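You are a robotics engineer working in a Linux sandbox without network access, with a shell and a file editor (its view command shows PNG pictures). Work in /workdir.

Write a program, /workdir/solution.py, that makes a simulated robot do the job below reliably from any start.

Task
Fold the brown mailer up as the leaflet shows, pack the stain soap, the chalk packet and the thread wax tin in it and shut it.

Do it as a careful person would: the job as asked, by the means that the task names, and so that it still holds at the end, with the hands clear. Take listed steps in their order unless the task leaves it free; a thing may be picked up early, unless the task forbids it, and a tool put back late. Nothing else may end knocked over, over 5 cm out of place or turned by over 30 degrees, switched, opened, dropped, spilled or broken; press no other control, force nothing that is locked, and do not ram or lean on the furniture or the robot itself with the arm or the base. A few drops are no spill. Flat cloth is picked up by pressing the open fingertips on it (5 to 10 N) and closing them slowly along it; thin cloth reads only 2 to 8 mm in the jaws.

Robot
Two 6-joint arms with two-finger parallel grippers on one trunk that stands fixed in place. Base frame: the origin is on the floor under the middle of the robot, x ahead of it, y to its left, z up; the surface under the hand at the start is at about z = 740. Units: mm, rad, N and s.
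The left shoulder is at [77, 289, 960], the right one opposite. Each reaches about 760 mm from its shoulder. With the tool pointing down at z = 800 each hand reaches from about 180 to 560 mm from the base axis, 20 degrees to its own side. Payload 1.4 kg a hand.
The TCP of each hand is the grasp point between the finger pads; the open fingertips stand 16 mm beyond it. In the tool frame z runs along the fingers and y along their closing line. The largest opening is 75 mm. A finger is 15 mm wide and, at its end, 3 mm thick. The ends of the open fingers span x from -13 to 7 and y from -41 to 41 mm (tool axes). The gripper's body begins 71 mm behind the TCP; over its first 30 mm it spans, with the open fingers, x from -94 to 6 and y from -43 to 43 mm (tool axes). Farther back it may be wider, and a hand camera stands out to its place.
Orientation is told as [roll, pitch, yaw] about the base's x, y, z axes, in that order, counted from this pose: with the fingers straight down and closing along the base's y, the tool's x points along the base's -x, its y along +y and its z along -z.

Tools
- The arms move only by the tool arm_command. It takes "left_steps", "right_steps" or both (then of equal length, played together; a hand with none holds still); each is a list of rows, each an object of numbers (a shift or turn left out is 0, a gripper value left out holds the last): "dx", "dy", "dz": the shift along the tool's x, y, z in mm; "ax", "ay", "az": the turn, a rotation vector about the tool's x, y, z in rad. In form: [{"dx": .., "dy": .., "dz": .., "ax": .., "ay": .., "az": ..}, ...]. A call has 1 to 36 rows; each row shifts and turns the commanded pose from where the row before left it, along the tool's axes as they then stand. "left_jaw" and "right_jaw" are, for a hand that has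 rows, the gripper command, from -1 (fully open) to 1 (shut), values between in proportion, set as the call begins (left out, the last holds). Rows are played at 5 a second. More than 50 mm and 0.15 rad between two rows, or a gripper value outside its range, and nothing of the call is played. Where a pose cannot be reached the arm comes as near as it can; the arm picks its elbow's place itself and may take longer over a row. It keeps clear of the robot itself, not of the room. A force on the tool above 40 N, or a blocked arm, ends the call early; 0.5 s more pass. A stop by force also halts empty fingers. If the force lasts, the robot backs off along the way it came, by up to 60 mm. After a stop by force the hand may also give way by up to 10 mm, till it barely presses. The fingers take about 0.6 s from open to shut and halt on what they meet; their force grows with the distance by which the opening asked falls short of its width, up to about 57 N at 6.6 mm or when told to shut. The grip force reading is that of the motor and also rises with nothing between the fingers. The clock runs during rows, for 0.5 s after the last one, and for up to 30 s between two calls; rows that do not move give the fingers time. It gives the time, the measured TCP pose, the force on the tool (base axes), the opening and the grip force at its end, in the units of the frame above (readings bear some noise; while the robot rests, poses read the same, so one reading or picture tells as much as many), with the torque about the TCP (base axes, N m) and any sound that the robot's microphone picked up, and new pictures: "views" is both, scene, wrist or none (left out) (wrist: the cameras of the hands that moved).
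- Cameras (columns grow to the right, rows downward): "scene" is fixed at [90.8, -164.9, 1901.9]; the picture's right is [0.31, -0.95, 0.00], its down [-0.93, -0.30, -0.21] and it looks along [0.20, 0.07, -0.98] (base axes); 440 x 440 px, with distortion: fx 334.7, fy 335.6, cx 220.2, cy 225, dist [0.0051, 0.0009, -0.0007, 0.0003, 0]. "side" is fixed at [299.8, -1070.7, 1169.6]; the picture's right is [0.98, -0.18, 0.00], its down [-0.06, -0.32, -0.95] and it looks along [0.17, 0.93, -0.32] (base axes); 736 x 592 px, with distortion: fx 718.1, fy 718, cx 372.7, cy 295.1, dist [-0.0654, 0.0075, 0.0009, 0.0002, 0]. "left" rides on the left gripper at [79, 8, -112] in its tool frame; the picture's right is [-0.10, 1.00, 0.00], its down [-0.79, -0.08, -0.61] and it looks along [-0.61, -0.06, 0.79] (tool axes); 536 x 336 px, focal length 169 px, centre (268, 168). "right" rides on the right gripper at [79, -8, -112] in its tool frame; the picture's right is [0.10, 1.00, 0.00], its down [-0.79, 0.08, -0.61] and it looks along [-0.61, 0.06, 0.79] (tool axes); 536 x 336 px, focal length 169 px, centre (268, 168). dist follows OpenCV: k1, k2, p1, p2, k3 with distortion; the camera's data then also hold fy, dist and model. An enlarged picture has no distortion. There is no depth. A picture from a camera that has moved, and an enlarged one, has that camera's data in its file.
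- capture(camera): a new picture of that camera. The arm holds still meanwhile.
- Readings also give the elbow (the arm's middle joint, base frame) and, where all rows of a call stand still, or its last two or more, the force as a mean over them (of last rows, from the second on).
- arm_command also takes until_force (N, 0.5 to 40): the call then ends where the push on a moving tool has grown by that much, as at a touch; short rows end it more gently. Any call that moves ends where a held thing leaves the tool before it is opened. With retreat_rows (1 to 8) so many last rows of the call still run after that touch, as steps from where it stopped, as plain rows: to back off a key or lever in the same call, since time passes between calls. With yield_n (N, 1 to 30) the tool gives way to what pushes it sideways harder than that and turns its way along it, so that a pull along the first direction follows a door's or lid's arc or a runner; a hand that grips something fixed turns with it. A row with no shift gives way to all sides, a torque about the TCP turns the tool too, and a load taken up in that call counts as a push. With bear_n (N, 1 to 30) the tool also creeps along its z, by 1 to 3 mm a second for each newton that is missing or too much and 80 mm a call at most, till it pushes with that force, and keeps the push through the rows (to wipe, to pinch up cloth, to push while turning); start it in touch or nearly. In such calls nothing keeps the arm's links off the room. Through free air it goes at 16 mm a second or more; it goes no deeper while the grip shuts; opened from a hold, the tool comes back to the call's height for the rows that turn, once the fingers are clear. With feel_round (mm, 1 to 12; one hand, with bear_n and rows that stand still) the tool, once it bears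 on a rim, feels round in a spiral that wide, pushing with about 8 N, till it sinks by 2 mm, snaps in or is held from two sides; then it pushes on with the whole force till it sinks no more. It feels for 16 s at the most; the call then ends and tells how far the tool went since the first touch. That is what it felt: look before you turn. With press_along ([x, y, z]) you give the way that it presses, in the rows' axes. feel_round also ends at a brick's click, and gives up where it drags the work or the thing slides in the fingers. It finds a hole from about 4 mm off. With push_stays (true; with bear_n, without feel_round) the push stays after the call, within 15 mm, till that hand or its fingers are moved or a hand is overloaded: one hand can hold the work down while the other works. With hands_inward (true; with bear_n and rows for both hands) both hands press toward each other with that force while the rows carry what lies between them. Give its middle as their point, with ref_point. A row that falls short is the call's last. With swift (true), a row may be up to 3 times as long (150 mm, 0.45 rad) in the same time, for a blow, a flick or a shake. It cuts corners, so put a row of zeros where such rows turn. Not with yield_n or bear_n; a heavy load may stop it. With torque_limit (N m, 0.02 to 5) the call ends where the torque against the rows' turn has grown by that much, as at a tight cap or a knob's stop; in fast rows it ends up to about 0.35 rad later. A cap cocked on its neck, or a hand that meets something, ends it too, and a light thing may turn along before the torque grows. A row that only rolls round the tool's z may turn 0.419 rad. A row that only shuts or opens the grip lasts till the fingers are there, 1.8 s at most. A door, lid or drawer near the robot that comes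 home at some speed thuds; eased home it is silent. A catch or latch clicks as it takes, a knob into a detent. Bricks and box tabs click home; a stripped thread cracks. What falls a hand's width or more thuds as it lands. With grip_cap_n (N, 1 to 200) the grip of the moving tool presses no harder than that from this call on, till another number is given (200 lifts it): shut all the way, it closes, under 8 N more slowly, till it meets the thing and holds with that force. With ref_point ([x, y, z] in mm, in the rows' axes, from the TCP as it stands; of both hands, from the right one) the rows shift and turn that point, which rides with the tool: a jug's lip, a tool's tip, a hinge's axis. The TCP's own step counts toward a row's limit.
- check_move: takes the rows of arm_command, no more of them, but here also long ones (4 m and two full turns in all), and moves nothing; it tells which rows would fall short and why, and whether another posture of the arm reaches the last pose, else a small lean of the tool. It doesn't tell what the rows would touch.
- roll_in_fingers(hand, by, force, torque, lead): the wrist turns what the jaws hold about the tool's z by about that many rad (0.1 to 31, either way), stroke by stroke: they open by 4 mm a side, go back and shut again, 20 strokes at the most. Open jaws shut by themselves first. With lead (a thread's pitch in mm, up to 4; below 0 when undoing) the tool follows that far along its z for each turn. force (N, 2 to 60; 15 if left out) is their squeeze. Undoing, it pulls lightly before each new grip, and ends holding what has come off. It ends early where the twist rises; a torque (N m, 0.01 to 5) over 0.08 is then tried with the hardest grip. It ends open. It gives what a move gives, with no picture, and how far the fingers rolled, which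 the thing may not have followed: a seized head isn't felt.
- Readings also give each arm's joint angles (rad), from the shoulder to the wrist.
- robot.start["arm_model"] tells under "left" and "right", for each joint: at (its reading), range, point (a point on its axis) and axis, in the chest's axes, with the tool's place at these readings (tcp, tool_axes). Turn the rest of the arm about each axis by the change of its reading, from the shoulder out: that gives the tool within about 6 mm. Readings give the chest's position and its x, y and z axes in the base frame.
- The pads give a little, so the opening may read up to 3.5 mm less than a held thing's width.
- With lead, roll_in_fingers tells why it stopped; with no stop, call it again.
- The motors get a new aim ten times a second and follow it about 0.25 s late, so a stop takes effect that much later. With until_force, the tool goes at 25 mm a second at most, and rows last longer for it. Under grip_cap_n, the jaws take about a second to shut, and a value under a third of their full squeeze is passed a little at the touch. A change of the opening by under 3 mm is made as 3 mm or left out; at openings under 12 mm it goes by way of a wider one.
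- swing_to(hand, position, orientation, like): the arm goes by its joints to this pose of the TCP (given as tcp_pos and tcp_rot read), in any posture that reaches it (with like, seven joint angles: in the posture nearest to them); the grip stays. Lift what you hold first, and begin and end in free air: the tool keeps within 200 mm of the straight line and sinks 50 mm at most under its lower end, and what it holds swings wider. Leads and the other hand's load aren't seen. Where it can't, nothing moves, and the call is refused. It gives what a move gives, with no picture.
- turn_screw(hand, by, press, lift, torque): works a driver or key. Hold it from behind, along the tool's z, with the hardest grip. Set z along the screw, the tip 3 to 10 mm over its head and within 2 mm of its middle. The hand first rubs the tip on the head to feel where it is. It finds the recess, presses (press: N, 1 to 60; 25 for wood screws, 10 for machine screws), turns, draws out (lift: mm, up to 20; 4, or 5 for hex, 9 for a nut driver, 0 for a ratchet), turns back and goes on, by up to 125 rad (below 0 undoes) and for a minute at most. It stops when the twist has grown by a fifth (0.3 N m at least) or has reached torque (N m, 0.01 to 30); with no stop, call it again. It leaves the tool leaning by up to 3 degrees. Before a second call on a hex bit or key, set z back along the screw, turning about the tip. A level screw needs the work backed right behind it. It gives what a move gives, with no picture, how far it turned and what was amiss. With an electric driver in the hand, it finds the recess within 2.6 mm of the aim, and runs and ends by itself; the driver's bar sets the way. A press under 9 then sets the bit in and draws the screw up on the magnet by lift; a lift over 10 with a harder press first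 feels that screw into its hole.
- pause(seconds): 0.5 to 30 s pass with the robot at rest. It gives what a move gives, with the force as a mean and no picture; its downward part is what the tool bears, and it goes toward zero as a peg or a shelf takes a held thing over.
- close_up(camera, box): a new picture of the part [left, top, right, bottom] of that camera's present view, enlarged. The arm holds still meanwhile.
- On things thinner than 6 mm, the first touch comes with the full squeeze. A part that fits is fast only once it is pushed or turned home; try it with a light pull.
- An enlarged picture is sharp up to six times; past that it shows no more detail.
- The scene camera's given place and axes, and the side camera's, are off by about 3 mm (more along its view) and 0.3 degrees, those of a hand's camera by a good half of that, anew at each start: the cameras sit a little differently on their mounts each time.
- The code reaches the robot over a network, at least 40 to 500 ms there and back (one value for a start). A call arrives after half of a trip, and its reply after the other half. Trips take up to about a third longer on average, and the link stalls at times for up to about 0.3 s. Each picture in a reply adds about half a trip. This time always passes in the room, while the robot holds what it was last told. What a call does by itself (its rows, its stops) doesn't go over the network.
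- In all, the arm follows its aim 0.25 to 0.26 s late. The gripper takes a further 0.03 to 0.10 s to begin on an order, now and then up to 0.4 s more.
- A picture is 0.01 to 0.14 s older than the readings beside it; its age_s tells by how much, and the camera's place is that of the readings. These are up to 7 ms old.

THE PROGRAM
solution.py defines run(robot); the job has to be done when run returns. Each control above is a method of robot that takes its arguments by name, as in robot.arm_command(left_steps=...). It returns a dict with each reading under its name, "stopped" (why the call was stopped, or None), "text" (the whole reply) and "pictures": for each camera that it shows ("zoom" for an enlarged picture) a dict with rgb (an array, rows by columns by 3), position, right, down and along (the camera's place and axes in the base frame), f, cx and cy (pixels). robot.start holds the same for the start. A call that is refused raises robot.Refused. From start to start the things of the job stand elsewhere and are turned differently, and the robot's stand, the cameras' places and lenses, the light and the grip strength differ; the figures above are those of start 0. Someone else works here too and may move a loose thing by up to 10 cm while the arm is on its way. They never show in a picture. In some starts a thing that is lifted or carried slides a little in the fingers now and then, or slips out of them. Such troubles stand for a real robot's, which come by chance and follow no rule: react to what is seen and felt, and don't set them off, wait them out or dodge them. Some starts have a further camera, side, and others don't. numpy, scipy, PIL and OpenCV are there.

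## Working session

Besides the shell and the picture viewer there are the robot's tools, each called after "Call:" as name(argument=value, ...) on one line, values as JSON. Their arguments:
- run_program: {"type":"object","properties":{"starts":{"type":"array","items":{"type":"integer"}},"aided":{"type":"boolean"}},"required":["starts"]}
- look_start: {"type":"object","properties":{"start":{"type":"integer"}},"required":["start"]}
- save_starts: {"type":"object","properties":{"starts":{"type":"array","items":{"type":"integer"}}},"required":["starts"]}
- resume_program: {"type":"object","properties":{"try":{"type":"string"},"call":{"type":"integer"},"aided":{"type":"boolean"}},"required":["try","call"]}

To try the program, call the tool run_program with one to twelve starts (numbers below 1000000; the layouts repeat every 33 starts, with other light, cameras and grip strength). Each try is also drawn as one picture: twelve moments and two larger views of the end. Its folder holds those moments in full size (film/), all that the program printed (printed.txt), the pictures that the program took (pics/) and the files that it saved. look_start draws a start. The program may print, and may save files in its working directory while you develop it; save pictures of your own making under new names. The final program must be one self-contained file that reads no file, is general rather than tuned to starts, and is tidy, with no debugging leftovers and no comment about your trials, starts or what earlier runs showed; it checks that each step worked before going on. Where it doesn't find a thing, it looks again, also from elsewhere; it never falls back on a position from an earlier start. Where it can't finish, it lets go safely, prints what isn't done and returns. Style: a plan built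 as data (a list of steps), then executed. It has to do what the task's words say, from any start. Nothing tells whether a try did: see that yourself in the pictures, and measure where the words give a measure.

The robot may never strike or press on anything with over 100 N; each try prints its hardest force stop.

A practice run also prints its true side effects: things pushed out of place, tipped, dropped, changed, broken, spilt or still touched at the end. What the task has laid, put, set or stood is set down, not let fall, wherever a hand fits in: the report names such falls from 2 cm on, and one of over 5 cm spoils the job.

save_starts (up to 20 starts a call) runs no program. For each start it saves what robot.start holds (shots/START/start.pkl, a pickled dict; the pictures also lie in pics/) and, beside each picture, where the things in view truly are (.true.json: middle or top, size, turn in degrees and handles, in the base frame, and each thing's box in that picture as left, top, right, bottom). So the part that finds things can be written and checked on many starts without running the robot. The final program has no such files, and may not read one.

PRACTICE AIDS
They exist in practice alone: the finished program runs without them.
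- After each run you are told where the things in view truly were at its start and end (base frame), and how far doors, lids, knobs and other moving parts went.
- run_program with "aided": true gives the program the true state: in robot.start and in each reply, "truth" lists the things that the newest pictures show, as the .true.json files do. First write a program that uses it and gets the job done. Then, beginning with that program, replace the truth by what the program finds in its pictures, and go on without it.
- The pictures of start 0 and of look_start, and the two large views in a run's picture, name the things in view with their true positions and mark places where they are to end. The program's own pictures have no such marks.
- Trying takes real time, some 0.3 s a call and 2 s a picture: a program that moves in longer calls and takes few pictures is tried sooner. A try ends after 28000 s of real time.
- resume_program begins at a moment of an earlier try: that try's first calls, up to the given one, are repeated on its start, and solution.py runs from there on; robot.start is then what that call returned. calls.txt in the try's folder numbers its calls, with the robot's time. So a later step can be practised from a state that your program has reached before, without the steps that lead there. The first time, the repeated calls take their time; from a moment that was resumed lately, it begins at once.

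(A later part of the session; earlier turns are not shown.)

View /workdir/v/a.png

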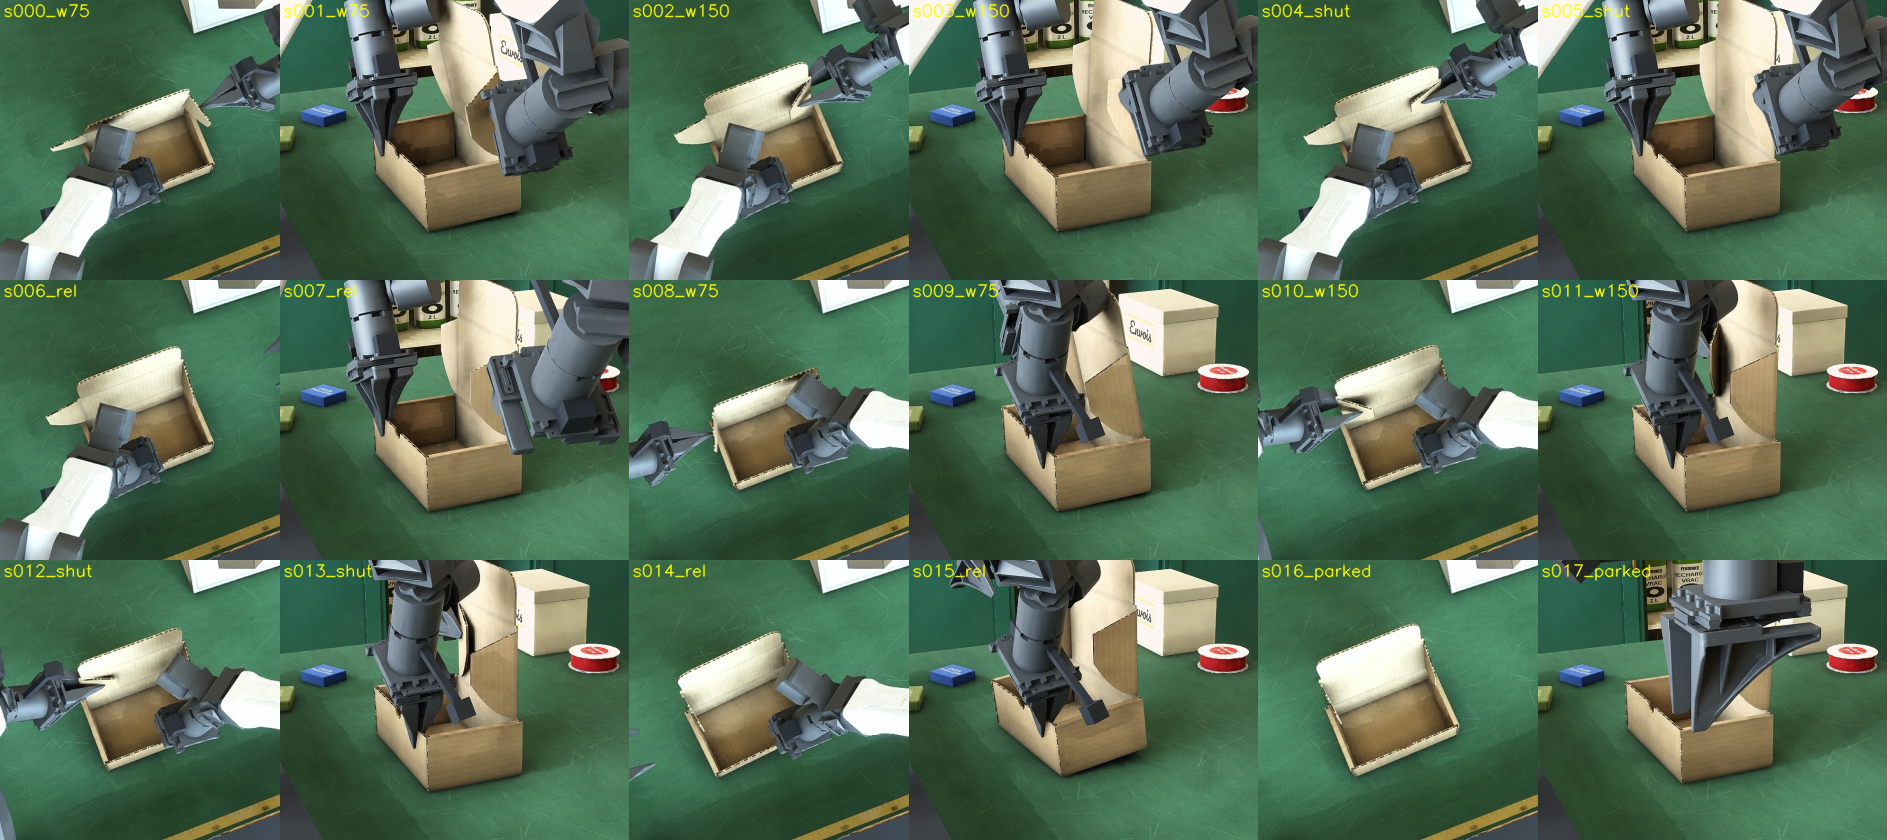

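```bash
cd /workdir; ls; ls exp src tools; wc -l src/*.py exp/*.py; cat src/10_base.py src/20_mailer.py
```

```text
build.py
dry.py
exp
last.sh
mont.py
pics
runs
shots
solution.py
src
start0
tools
v
exp:
dev.py
e1.py
e10.py
e11.py
e12.py
e2.py
e3.py
e4.py
e5.py
e6.py
e7.py
e8.py
e9.py
ear2.py
ears.py
lib0.py
lid.py
roll.py
t1.py
tab.py
vis0.py
walls.py

src:
10_base.py
20_mailer.py
30_vision.py
40_arm.py
50_job.py

tools:
col.pkl
fit.py
fitcol.py
fitcol2.py
geo.py
maps.py
o1.py
o2.py
o3.py
o4.py
o5.py
off.py
spheres.pkl
t1.py
   82 src/10_base.py
   79 src/20_mailer.py
  188 src/30_vision.py
  258 src/40_arm.py
  161 src/50_job.py
  101 exp/dev.py
   21 exp/e1.py
   20 exp/e10.py
   15 exp/e11.py
   29 exp/e12.py
   24 exp/e2.py
   14 exp/e3.py
   16 exp/e4.py
   47 exp/e5.py
   16 exp/e6.py
   39 exp/e7.py
   53 exp/e8.py
   59 exp/e9.py
   54 exp/ear2.py
   42 exp/ears.py
   74 exp/lib0.py
   40 exp/lid.py
   73 exp/roll.py
   17 exp/t1.py
   85 exp/tab.py
   59 exp/vis0.py
   55 exp/walls.py
 1721 total
import re

import cv2
import numpy as np
from scipy.optimize import least_squares

TABLE = 740.0
HANDS = ("left", "right")
X, Y, Z = np.eye(3)


class Failed(Exception):
    """A step could not be done."""


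# ---------------------------------------------------------------- geometry

def vec(*v):
    return np.array(v, float)


def unit(v):
    return np.asarray(v, float) / np.linalg.norm(v)


def rot(v):
    """Rotation matrix of a rotation vector."""
    return cv2.Rodrigues(np.asarray(v, float))[0]


def rotvec(m):
    v = vec(m[2, 1] - m[1, 2], m[0, 2] - m[2, 0], m[1, 0] - m[0, 1]) / 2
    s, c = np.linalg.norm(v), (np.trace(m) - 1) / 2
    if c < -0.99:
        return cv2.Rodrigues(m)[0].ravel()
    return v if s < 1e-9 else v / s * np.arctan2(s, c)


def turn(axis, degrees):
    return rot(np.asarray(axis, float) * np.radians(degrees))


def wrap(degrees):
    return (degrees + 180) % 360 - 180


class Pose:
    """A rigid placement: position p and rotation r."""

    def __init__(self, p=(0, 0, 0), r=np.eye(3)):
        self.p, self.r = np.array(p, float), np.array(r, float)

    def __mul__(self, other):
        return Pose(self.p + self.r @ other.p, self.r @ other.r)

    def __call__(self, points):
        return np.asarray(points, float) @ self.r.T + self.p

    def inverse(self):
        return Pose(-self.r.T @ self.p, self.r.T)

    def shifted(self, by):
        return Pose(self.p + by, self.r)

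    def nudged(self, twist):
        return Pose(self.p + twist[:3], rot(twist[3:]) @ self.r)

    def twist_to(self, other):
        return np.r_[other.p - self.p, rotvec(other.r @ self.r.T)]

    @property
    def yaw(self):
        return np.degrees(np.arctan2(self.r[1, 0], self.r[0, 0]))


def hinge(point, axis, degrees):
    r = turn(axis, degrees)
    return Pose(point - r @ point, r)


def on_table(x, y, yaw):
    return Pose((x, y, TABLE), turn(Z, yaw))


# ---------------------------------------------------------------- the mailer
# Its frame lies on the table under the middle of the floor panel: x runs to
# the right side wall, y to the back wall. Outlines are those of the flat blank.

CARD = 3.0


def _mirrored(outline):
    return [(-x, y) for x, y in outline[::-1]]


def _panels():
    """name -> (parent, point on the crease, axis of folding up, outline)"""
    front = [(0, -119.6), (5.5, -121), (9.7, -125.3), (11, -130.5), (100.2, -130.5), (100.2, -61.5)]
    tuck = [(87.4, 250), (87.4, 291.5), (85.8, 299.6), (80.6, 307), (73.8, 311.4), (65.7, 313)]
    ear = [(100.2, 64.9), (153.5, 64.9), (157.4, 68.7), (157.4, 112.7), (132, 126.5), (100.2, 128.3)]
    panels = {
        "floor": (None, None, None, [(103.3, -61.5), (103.3, 61.5), (-103.3, 61.5), (-103.3, -61.5)]),
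        "front": ("floor", (0, -61.5), -X, front + _mirrored(front[1:])),
        "back": ("floor", (0, 61.5), X, [(100.2, 61.5), (100.2, 130.6), (-100.2, 130.6), (-100.2, 61.5)]),
        "lid": ("back", (0, 130.6), X, [(92.6, 130.6), (92.6, 250), (-92.6, 250), (-92.6, 130.6)]),
        "tuck": ("lid", (0, 250), X, tuck + _mirrored(tuck)),
    }
    sided = {
        "front ear": ("front", 100, [(x, -y) for x, y in ear[::-1]]),
        "back ear": ("back", 100, ear),
        "wing": ("lid", 92.3, [(92.6, 133.7), (101, 134.8), (111, 138.3), (121, 145), (133, 157),
                               (143, 169.4), (151.9, 183.8), (151.9, 222.4), (92.6, 243.8)]),
        "outer": ("floor", 103.3, [(103.3, -62.8), (172.4, -62.8), (172.4, 62.8), (103.3, 62.8)]),
        "top": ("{} outer", 172.4, [(172.4, -59), (179.2, -58.8), (179.2, 58.8), (172.4, 59)]),
        "inner": ("{} top", 179.2, [(179.2, -58.8), (246, -55.7), (246, -44.3), (249, -42), (249, -22.5),
                                    (246, -20.2), (246, 20.2), (249, 22.5), (249, 42), (246, 44.3),
                                    (246, 55.7), (179.2, 58.8)]),
    }
    for side, sign in (("left", -1), ("right", 1)):
        for name, (parent, x, outline) in sided.items():
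            panels[f"{side} {name}"] = (parent.format(side), (sign * x, 0), -sign * Y,
                                        outline if sign > 0 else _mirrored(outline))
    return panels


PANELS = _panels()


def panel_poses(base, angles):
    """Where each panel's part of the flat blank lies with the creases at these angles."""
    poses = {"floor": base}
    for name, (parent, point, axis, _) in PANELS.items():
        if parent:
            poses[name] = poses[parent] * hinge(vec(*point, CARD / 2), axis, angles.get(name, 0))
    return poses


def rim_samples(outline, spacing):
    """Points along a counter-clockwise outline, with their outward normals."""
    points, normals = [], []
    for a, b in zip(outline, outline[1:] + outline[:1]):
        a, b = vec(*a, 0), vec(*b, 0)
        length = np.linalg.norm(b - a)
        if length > 6:
            n = max(1, int(length / spacing))
            along = (b - a) / length
            points += [a + along * (1.5 + (length - 3) * (i + 0.5) / n) for i in range(n)]
            normals += [np.cross(along, Z)] * n
    return np.array(points).reshape(-1, 3), np.array(normals).reshape(-1, 3)


def _blank_rim():
    polygons = [np.array(p[3], np.float32) for p in PANELS.values()]
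    samples = [rim_samples(p[3], 4) for p in PANELS.values()]
    points, normals = (np.concatenate(s) for s in zip(*samples))
    free = [all(cv2.pointPolygonTest(g, tuple(p[:2]), False) < 0 for g in polygons)
            for p in points + 5 * normals]
    return points[free] + CARD * Z, normals[free]


BLANK_RIM = _blank_rim()
```

```bash
cd /workdir; cat src/40_arm.py src/50_job.py
```

```text
# ---------------------------------------------------------------- the arms

TIP = Pose((0, 0, 16))
DOWN = np.diag([-1.0, 1.0, -1.0])
JOINTS = [0, 1, 3, 4, 5, 6]


class Arm:
    """One arm's kinematics, its calibration and what it was last told.

    Poses are those of the point between the fingertips.
    """

    PLAY = np.radians([0.23, 0.07, 0.03, 0.05, 0.09, 0.07])
    SAG = np.radians([0, 0.04, 0.05, 0.6, 1.05, 0])
    STIFFNESS = vec(80, 80, 80, 10, 10, 10)
    BIAS = np.radians([0, -0.4, -0.1, -0.2, 0, 0])
    # joint zeros, base shift, base tilt, camera shift, camera turn, extra sag
    SPREAD = np.r_[0.02, 0.02, 0.02, 0.04, 0.04, 0.04, 12, 8, 5, 0.01, 0.025, [1.7] * 3, [0.004] * 3, 0.001, 0.005]

    def __init__(self, name, start):
        self.name = name
        model = start["arm_model"][name]
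        self.zero = np.array(model["at"])[JOINTS]
        self.low, self.high = np.array(model["range"])[JOINTS].T
        chest = Pose(start["chest position"], np.array(start["chest axes"]).T)
        self.points = chest(np.array(model["point"])[JOINTS])
        self.axes = np.array([unit(chest.r @ a) for a in np.array(model["axis"])[JOINTS]])
        u, _, v = np.linalg.svd(np.array(model["tool_axes"]).T)
        self.home = chest * Pose(model["tcp"], u @ v) * TIP
        self.errors = np.zeros(len(self.SPREAD))
        self.sightings = []
        self.read(start)
        self.mount = self.nominal(self.q).inverse() * View(start["pictures"][name]).pose
        self.stand()

    def stand(self):
        """Take the arm as it stands for what it is told."""
        self.aim, self.sent = self.q.copy(), self.q.copy()
        self.way, self.trim, self.push = np.zeros((3, 6))
        self.goal = self.pose()

    def read(self, reply):
        self.q = np.array(reply[self.name + "_joint angles"])[JOINTS]
        self.width = reply[self.name + "_grip_width"]
        self.force = np.array(reply[self.name + "_wrist_force"])

    def chain(self, q):
        """The tip's pose, and the joints' points and axes."""
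        p, r, points, axes = np.zeros(3), np.eye(3), [], []
        for point, axis, angle in zip(self.points, self.axes, q - self.zero):
            o, a = p + r @ point, r @ axis
            step = rot(a * angle)
            p, r = o + step @ (p - o), step @ r
            points.append(o)
            axes.append(a)
        return Pose(p, r) * self.home, np.array(points), np.array(axes)

    def nominal(self, q):
        return self.chain(q)[0]

    def weight(self, q):
        """The torque of the arm's own weight on each joint."""
        tip, points, axes = self.chain(q)
        masses = np.array([(points[1] + points[2]) / 2, (points[2] + points[3]) / 2, points[4], tip((-40, 0, -126))])
        carried = np.array([[0, 0, 0, 0], [1.2, 1, 0.7, 0.8], [0, 1, 0.7, 0.8], [0, 0, 0.7, 0.8],
                            [0, 0, 0, 0.8], [0, 0, 0, 0.8]])
        levers = carried @ masses - carried.sum(1)[:, None] * points
        return -0.00981 * (levers[:, 1] * axes[:, 0] - levers[:, 0] * axes[:, 1])

    def true(self, q, play=0, errors=None, weight=None):
        """Where the tip really is at these readings."""
        e = self.errors if errors is None else errors
        weight = self.weight(q) if weight is None else weight
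        sag = (self.SAG + vec(0, e[17], 0, e[18], 0, 0)) * weight
        tip = self.nominal(q + e[:6] + sag - self.PLAY * play)
        tilt = rot(vec(e[9], e[10], 0))
        return Pose(self.points[0] + e[6:9] + tilt @ (tip.p - self.points[0]), tilt @ tip.r)

    def play(self):
        return np.clip((self.sent - self.q) / vec(0.004, 0.01, 0.01, 0.01, 0.01, 0.01), -1, 1)

    def strain(self):
        """The torque that each joint surely puts on the world, beyond its friction."""
        lag, drag = self.sent - self.q - self.BIAS, self.drag(self.q)
        return self.STIFFNESS * (lag - np.clip(lag, -drag, drag))

    def pose(self):
        return self.true(self.q, self.play(), weight=self.weight(self.q) - self.strain())

    def torques(self, q, push):
        return self.jacobian(q).T @ push / 1000

    def felt(self):
        """The force that the tip puts on the world; its part across the fingers is the surer one."""
        trust = 1 / (self.STIFFNESS * self.drag(self.q))
        lever = self.jacobian(self.q)[:3].T / 1000
        torque = self.STIFFNESS * (self.sent - self.q - self.BIAS - self.drag(self.q) * self.way)
        return np.linalg.lstsq(lever * trust[:, None], torque * trust, rcond=None)[0]

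    def lens(self, errors=None):
        e = self.errors if errors is None else errors
        return self.mount.nudged(e[11:17])

    def jacobian(self, q):
        tip, points, axes = self.chain(q)
        return np.vstack([np.cross(axes, tip.p - points).T, axes.T])

    def solve(self, pose, q, push=np.zeros(6), margin=0.07):
        """The readings near q at which the tip is at this pose, or None."""
        for _ in range(25):
            miss = self.true(q, weight=self.weight(q) - self.torques(q, push)).twist_to(pose)
            if np.abs(miss[:3]).max() < 0.05 and np.abs(miss[3:]).max() < 3e-4:
                return q if (q > self.low + margin).all() and (q < self.high - margin).all() and q[2] > 0.35 else None
            step = np.linalg.lstsq(self.jacobian(q), miss, rcond=None)[0]
            q = q + step * min(1, 0.4 / np.abs(step).max())
        return None

    def drag(self, q):
        """By how much each joint trails its command for friction."""
        return np.radians([0.25, np.clip(0.175 * self.weight(q)[1] - 0.3, 0.5, 2), 0.9, 0.8, 0.85, 0.85])

    def command(self):
        """The joint command that brings the arm to rest at its aim."""
        spring = self.torques(self.aim, self.push) / self.STIFFNESS
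        return self.aim + self.drag(self.aim) * self.way + self.trim + self.BIAS + spring

    def learn(self, lens, information):
        """Refit the calibration with one more measured pose of the hand's camera."""
        spread = 0.3 * np.linalg.inv(information) + np.diag(np.repeat((0.5, 0.0015), 3) ** 2)
        self.sightings.append((self.q, self.play(), self.weight(self.q), lens,
                               np.linalg.cholesky(np.linalg.inv(spread)).T))

        def misses(scaled):
            e = scaled * self.SPREAD
            return np.concatenate([scaled] + [w @ (self.true(q, play, e, weight) * self.lens(e)).twist_to(seen)
                                              for q, play, weight, seen, w in self.sightings])

        fit = least_squares(misses, self.errors / self.SPREAD, loss="soft_l1", f_scale=2, max_nfev=12)
        self.errors = fit.x * self.SPREAD
        self.goal = self.true(self.aim)


def between(start, waypoints, step, angle):
    """Poses from start through the waypoints, at most step mm and angle rad apart."""
    poses = []
    for goal in waypoints:
        twist = start.twist_to(goal)
        n = max(1, int(np.ceil(max(np.linalg.norm(twist[:3]) / step, np.linalg.norm(twist[3:]) / angle) - 1e-6)))
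        poses += [start.nudged(twist * (i + 1) / n) for i in range(n)]
        start = goal
    return poses


class Body:
    """Moves the two arms and takes pictures."""

    def __init__(self, robot):
        self.robot, self.reply = robot, robot.start
        self.arms = {h: Arm(h, robot.start) for h in HANDS}
        self.scene = View(robot.start["pictures"]["scene"])
        self.overhead = self.scene.pose

    def take(self, reply):
        self.reply = reply
        for arm in self.arms.values():
            arm.read(reply)

    def play(self, commands, jaws=None, rest=0, **options):
        """Send joint commands, one list for each hand that moves, as rows."""
        n = max(len(c) for c in commands.values()) + rest
        commands = {h: c + c[-1:] * (n - len(c)) for h, c in commands.items()}
        tracks = {h: [self.arms[h].nominal(q) * TIP.inverse() for q in [self.arms[h].sent] + c] for h, c in commands.items()}
        rows, sources = {h: [] for h in commands}, []
        for i in range(n):
            parts = max(len(between(t[i], [t[i + 1]], 48, 0.145)) for t in tracks.values())
            sources += [i] * parts
            for h, t in tracks.items():
                poses = [t[i].nudged(t[i].twist_to(t[i + 1]) * k / parts) for k in range(parts + 1)]
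                for a, b in zip(poses, poses[1:]):
                    step = a.inverse() * b
                    rows[h].append(dict(zip(("dx", "dy", "dz", "ax", "ay", "az"),
                                            np.r_[step.p, rotvec(step.r)].tolist())))
        grips = {h + "_jaw": float(np.clip(1 - opening / 37.5, -1, 1)) for h, opening in (jaws or {}).items()}
        for i in range(0, len(sources), 36):
            self.take(self.robot.arm_command(**{h + "_steps": r[i:i + 36] for h, r in rows.items()}, **grips, **options))
            short = [key for key in self.reply if "as far as" in key]
            if self.reply["stopped"] or short:
                for h in commands:
                    self.arms[h].sent = self.arms[h].q.copy()
                let_go = re.search(r"row (\d+).*held thing left", self.reply["stopped"] or "")
                if let_go:
                    done = sources[min(i + int(let_go[1]), len(sources)) - 1]
                    return self.play({h: c[done:] for h, c in commands.items()}, jaws, 1, **options)
                for h in commands:
                    self.arms[h].stand()
                raise Failed(f"an arm was stopped: {self.reply['stopped'] or short}")
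        for h, c in commands.items():
            self.arms[h].sent = c[-1]

    def move(self, ways, step=25, angle=0.1, **options):
        """Take each hand through its waypoints: poses, or poses with the force that the tip is to put on the world."""
        plans = {}
        for h, waypoints in ways.items():
            arm, plans[h] = self.arms[h], []
            q, pose, push = arm.aim, arm.goal, arm.push
            for waypoint in waypoints:
                goal, force = waypoint if isinstance(waypoint, tuple) else (waypoint, np.zeros(6))
                force = np.r_[force, np.zeros(6 - len(force))]
                twist = pose.twist_to(goal)
                n = int(np.ceil(max(np.linalg.norm(twist[:3]) / step, np.linalg.norm(twist[3:]) / angle,
                                    np.linalg.norm((force - push)[:3]) / 3, 1e-3)))
                for t in np.arange(1, n + 1) / n:
                    q = arm.solve(pose.nudged(twist * t), q, push + (force - push) * t)
                    if q is None:
                        raise Failed(f"the {h} hand cannot reach {goal.p.round()}")
                    plans[h].append((q, pose.nudged(twist * t), push + (force - push) * t))
                pose, push = goal, force
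        commands = {h: [] for h in ways}
        for h, plan in plans.items():
            arm = self.arms[h]
            for q, arm.goal, arm.push in plan:
                arm.way = np.clip(arm.way + (q - arm.aim) / 0.004, -1, 1)
                arm.trim = arm.trim * np.exp(-np.abs(q - arm.aim).max() / 0.9)
                arm.aim = q
                commands[h].append(arm.command())
        self.play(commands, **options)

    def follow(self, hand, waypoints, step=10, gain=0.7, most=3, **options):
        """Take a hand through its waypoints, making up at each for what it missed, with at most so many newtons."""
        arm = self.arms[hand]
        for waypoint in waypoints:
            self.move({hand: [waypoint]}, step, **options)
            lag = np.linalg.solve(arm.jacobian(arm.q), arm.pose().twist_to(arm.goal))
            limit = most * vec(0.5, 0.5, 0.4, 0.25, 0.2, 0.06) / arm.STIFFNESS + arm.drag(arm.aim)
            TRACE.append(arm.pose().p - arm.goal.p)
            arm.trim = np.clip(arm.trim + gain * lag, -limit, limit)

    def grip(self, hand, opening, rest=3, **options):
        self.play({hand: [self.arms[hand].sent]}, {hand: opening}, rest, **options)

    def wrist_view(self, hand):
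        arm = self.arms[hand]
        self.seen = self.robot.capture(camera=hand)
        return View(self.seen["pictures"][hand], arm.pose() * arm.lens())

    def scene_view(self, middle=None, size=0):
        """The whole overhead picture, or an enlarged square of that size in mm round a point."""
        if middle is None:
            self.seen = self.robot.capture(camera="scene")
            return View(self.seen["pictures"]["scene"], self.overhead)
        side = min(self.scene.rgb.shape[:2])
        half = int(np.clip(size / 2 * self.scene.focal[0] / self.scene.pose.inverse()(middle)[2], side / 12, side / 2))
        u, v = np.clip(self.scene.project(middle), half, np.array(self.scene.rgb.shape[1::-1]) - half).astype(int).tolist()
        self.seen = self.robot.close_up(camera="scene", box=[u - half, v - half, u + half, v + half])
        return View(self.seen["pictures"]["zoom"], self.overhead)


# ---------------------------------------------------------------- the job

def facing(yaw, lean=0, towards=0):
    """A tool orientation: fingers down and turned by yaw, then leant so that the tips lead towards an azimuth."""
    return turn(turn(Z, towards) @ -Y, lean) @ turn(Z, yaw) @ DOWN


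def pointing(lean_x, lean_y, camera):
    """A tool orientation whose tips lead by these angles along x and y, with the hand's camera towards a direction."""
    z = unit((np.tan(np.radians(lean_x)), np.tan(np.radians(lean_y)), -1))
    y = unit(np.cross(z, camera))
    return np.c_[np.cross(y, z), y, z]


def own(hand):
    return 1 if hand == "left" else -1


def other(hand):
    return HANDS[hand == "left"]


def natural(hand, point, least=20):
    """The pose in which a hand reaches a point most easily."""
    out = point[:2] - (60, 300 * own(hand))
    azimuth = np.degrees(np.arctan2(out[1], out[0]))
    return Pose(point, facing(azimuth, max(least, (np.linalg.norm(out) - 440) / 4.5), azimuth))


MIDDLE = vec(0, 55, 0)


def press_spots():
    """Places on the flat blank where a fingertip can press."""
    polygons = [np.array(p[3], np.float32) for p in PANELS.values()]
    return np.array([(x, y, CARD) for x in range(-225, 226, 15) for y in range(-112, 300, 15)
                     if max(cv2.pointPolygonTest(g, (x, y), True) for g in polygons) > 14])


def slide_path(start, goal, turning):
    """Poses of the blank while it turns about its middle and that middle goes straight."""
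    a, b = start(MIDDLE), goal(MIDDLE)
    n = int(max(abs(turning) / 4, np.linalg.norm(b - a) / 10)) + 1
    return [on_table(*(a + (b - a) * t)[:2], start.yaw + turning * t) * Pose(-MIDDLE) for t in np.arange(n + 1) / n]


class Job:
    def __init__(self, robot):
        self.body = Body(robot)
        self.arms = self.body.arms
        self.box, self.shape, self.edge = None, {}, 0

    # ---- looking

    def park(self, hands=HANDS):
        self.body.move({h: [Pose((250, 400 * own(h), 950), facing(0))] for h in hands}, step=40, angle=0.13)

    def find_blank(self):
        rough, share = search_blank(self.body.scene_view())
        view = self.body.scene_view(rough((0, 90, 0)), 640)
        given = view.pose
        fit_to_blank(view, rough, 12)
        seen = given * view.pose.inverse() * rough
        middle = seen((0, 60, 0))
        middle = given.p + (middle - given.p) * (TABLE - given.p[2]) / (middle[2] - given.p[2])
        self.box = on_table(*(middle - turn(Z, seen.yaw) @ vec(0, 60, 0))[:2], seen.yaw)
        view.pose = given
        agree, _ = fit_to_blank(view, self.box, 5, (4, 0.005))
        self.body.overhead = view.pose

    def calibrate(self):
        views = [(330, 200, 900, 0, 10, -30), (360, 120, 830, -70, 10, -60), (300, 90, 850, -120, 25, -90),
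                 (400, 60, 820, 20, 35, 0), (380, 0, 830, -40, 35, -100), (280, 60, 820, 40, 5, 0),
                 (380, 180, 810, -20, 25, -120)]
        for h in HANDS:
            s, arm = own(h), self.arms[h]
            for x, y, z, yaw, lean, towards in views:
                self.body.move({h: [Pose((x, s * y, z), facing(s * yaw, lean, s * towards))]}, step=40, angle=0.13, rest=2)
                view = self.body.wrist_view(h)
                agree, information = fit_to_blank(view, self.box, 25 if len(arm.sightings) < 3 else 12)
                if agree > 50:
                    arm.learn(view.pose, information)
            self.park([h])

    def locate(self, loose=(), reach=18):
        view = self.body.scene_view(self.box((0, 50, 30)), 620)
        self.box, self.shape, share = fit_mailer(view, self.box, self.shape, loose, reach)
        return share

    # ---- sliding the flat blank

    def slide(self, goal, turning):
        """Press on the flat blank with both hands and take it as far towards the goal as they reach."""
        path, spots = slide_path(self.box, goal, turning), press_spots()
        tracks = np.array([pose(spots) for pose in path])
        room = {}
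        for h in HANDS:
            out = np.linalg.norm(tracks[..., :2] - (60, 300 * own(h)), axis=-1)
            room[h] = np.minimum.reduce([580 - out, out - 250, tracks[..., 0] - max(self.edge + 25, 285)])
        apart = np.linalg.norm(spots[:, None] - spots, axis=-1) - 220
        across = tracks[:, :, None, 1] - tracks[:, None, :, 1] - 180
        margin = np.minimum(np.minimum(room["left"][:, :, None], room["right"][:, None]), np.minimum(apart, across))
        margin = np.minimum.accumulate(margin)
        last = int((margin.max((1, 2)) >= 0).sum()) - 1
        if last < 1:
            raise Failed("the blank is out of reach")
        chosen = np.unravel_index(margin[last].argmax(), apart.shape)
        ways = {h: tracks[:last + 1, i] for h, i in zip(HANDS, chosen)}
        self.body.move({h: [natural(h, w[0] + 70 * Z)] for h, w in ways.items()}, jaws=dict.fromkeys(HANDS, 0),
                       step=40, angle=0.13)
        self.body.move({h: [natural(h, w[0] + 10 * Z), (natural(h, w[0]), -10 * Z)] for h, w in ways.items()}, step=12)
        self.body.move({h: [(natural(h, p), -10 * Z + 5 * unit(d)) for p, d in zip(w, np.gradient(w, axis=0))]
                        for h, w in ways.items()}, step=12)
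        self.body.move({h: [(natural(h, w[-1]), -8 * Z), natural(h, w[-1] + 5 * Z), natural(h, w[-1] + 70 * Z)]
                        for h, w in ways.items()})
        self.box = path[last]

    # ---- folding

    def tip(self, point, r, finger=(0, 0, 0), force=(0, 0, 0)):
        """The waypoint that puts a fingertip at a point with a force, all in the mailer's frame."""
        pose, force = self.box * Pose(point, r) * Pose(-np.asarray(finger)), self.box.r @ force
        return pose, np.r_[force, np.cross(pose.r @ finger, force)]

    def against(self, panel, spot, angles, r, finger, across=0, along=0):
        """The waypoint that pushes a spot of a panel's outer face, across the panel and along it towards its crease."""
        pose = panel_poses(Pose(), {**self.shape, **angles})[panel]
        point = pose(spot)
        point[2] = max(point[2], 0)
        return self.tip(point, r, finger, pose.r @ (across * Z + along * np.cross(PANELS[panel][2], Z)))

    def hold(self, hand, point, r, force=22):
        point = vec(*point, CARD)
        self.body.move({hand: [self.tip(point - 90 * r[:, 2], r)]}, jaws={hand: 0}, step=40, angle=0.13)
        self.body.move({hand: [self.tip(point + 20 * Z, r), self.tip(point + 4 * Z, r),
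                               self.tip(point, r, force=-force * Z)]}, step=15)

    def withdraw(self, hand, by=90):
        pose = self.arms[hand].goal
        self.body.move({hand: [pose, pose.shifted(12 * Z), pose.shifted(12 * Z - by * pose.r[:, 2])]})

    def catch(self, hand, edge, inward, r, finger, push=5):
        """Set a fingertip on the table outside a panel's edge and slide it up against the edge."""
        arm, edge = self.arms[hand], vec(*edge, 0)
        for gap in (5, 8, 11):
            start = edge - gap * inward
            self.body.move({hand: [self.tip(start + 25 * Z, r, finger), self.tip(start + 8 * Z, r, finger)]}, step=15)
            self.body.move({hand: [self.tip(start, r, finger), self.tip(start, r, finger, -4 * Z)]}, step=3)
            landed = self.box.inverse()(arm.pose()(finger))
            goal = landed + inward * ((edge - landed) @ inward)
            self.body.move({hand: [self.tip(landed, r, finger, 1.5 * inward - 4 * Z),
                                   self.tip(goal, r, finger, 0.6 * push * inward - 4 * Z),
                                   self.tip(goal, r, finger, push * inward - 4 * Z)]}, step=2, rest=1)
            caught = self.box.inverse()(arm.pose()(finger))
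            log("  land", landed, "catch", caught, "felt", self.box.r.T @ arm.felt())
            if (edge - landed) @ inward > -1 and (caught - edge) @ inward < 6 and caught[2] - landed[2] < 2:
                return
            self.body.move({hand: [self.tip(caught + 10 * Z, r, finger)]})
        raise Failed("a fingertip did not catch the card's edge")
```

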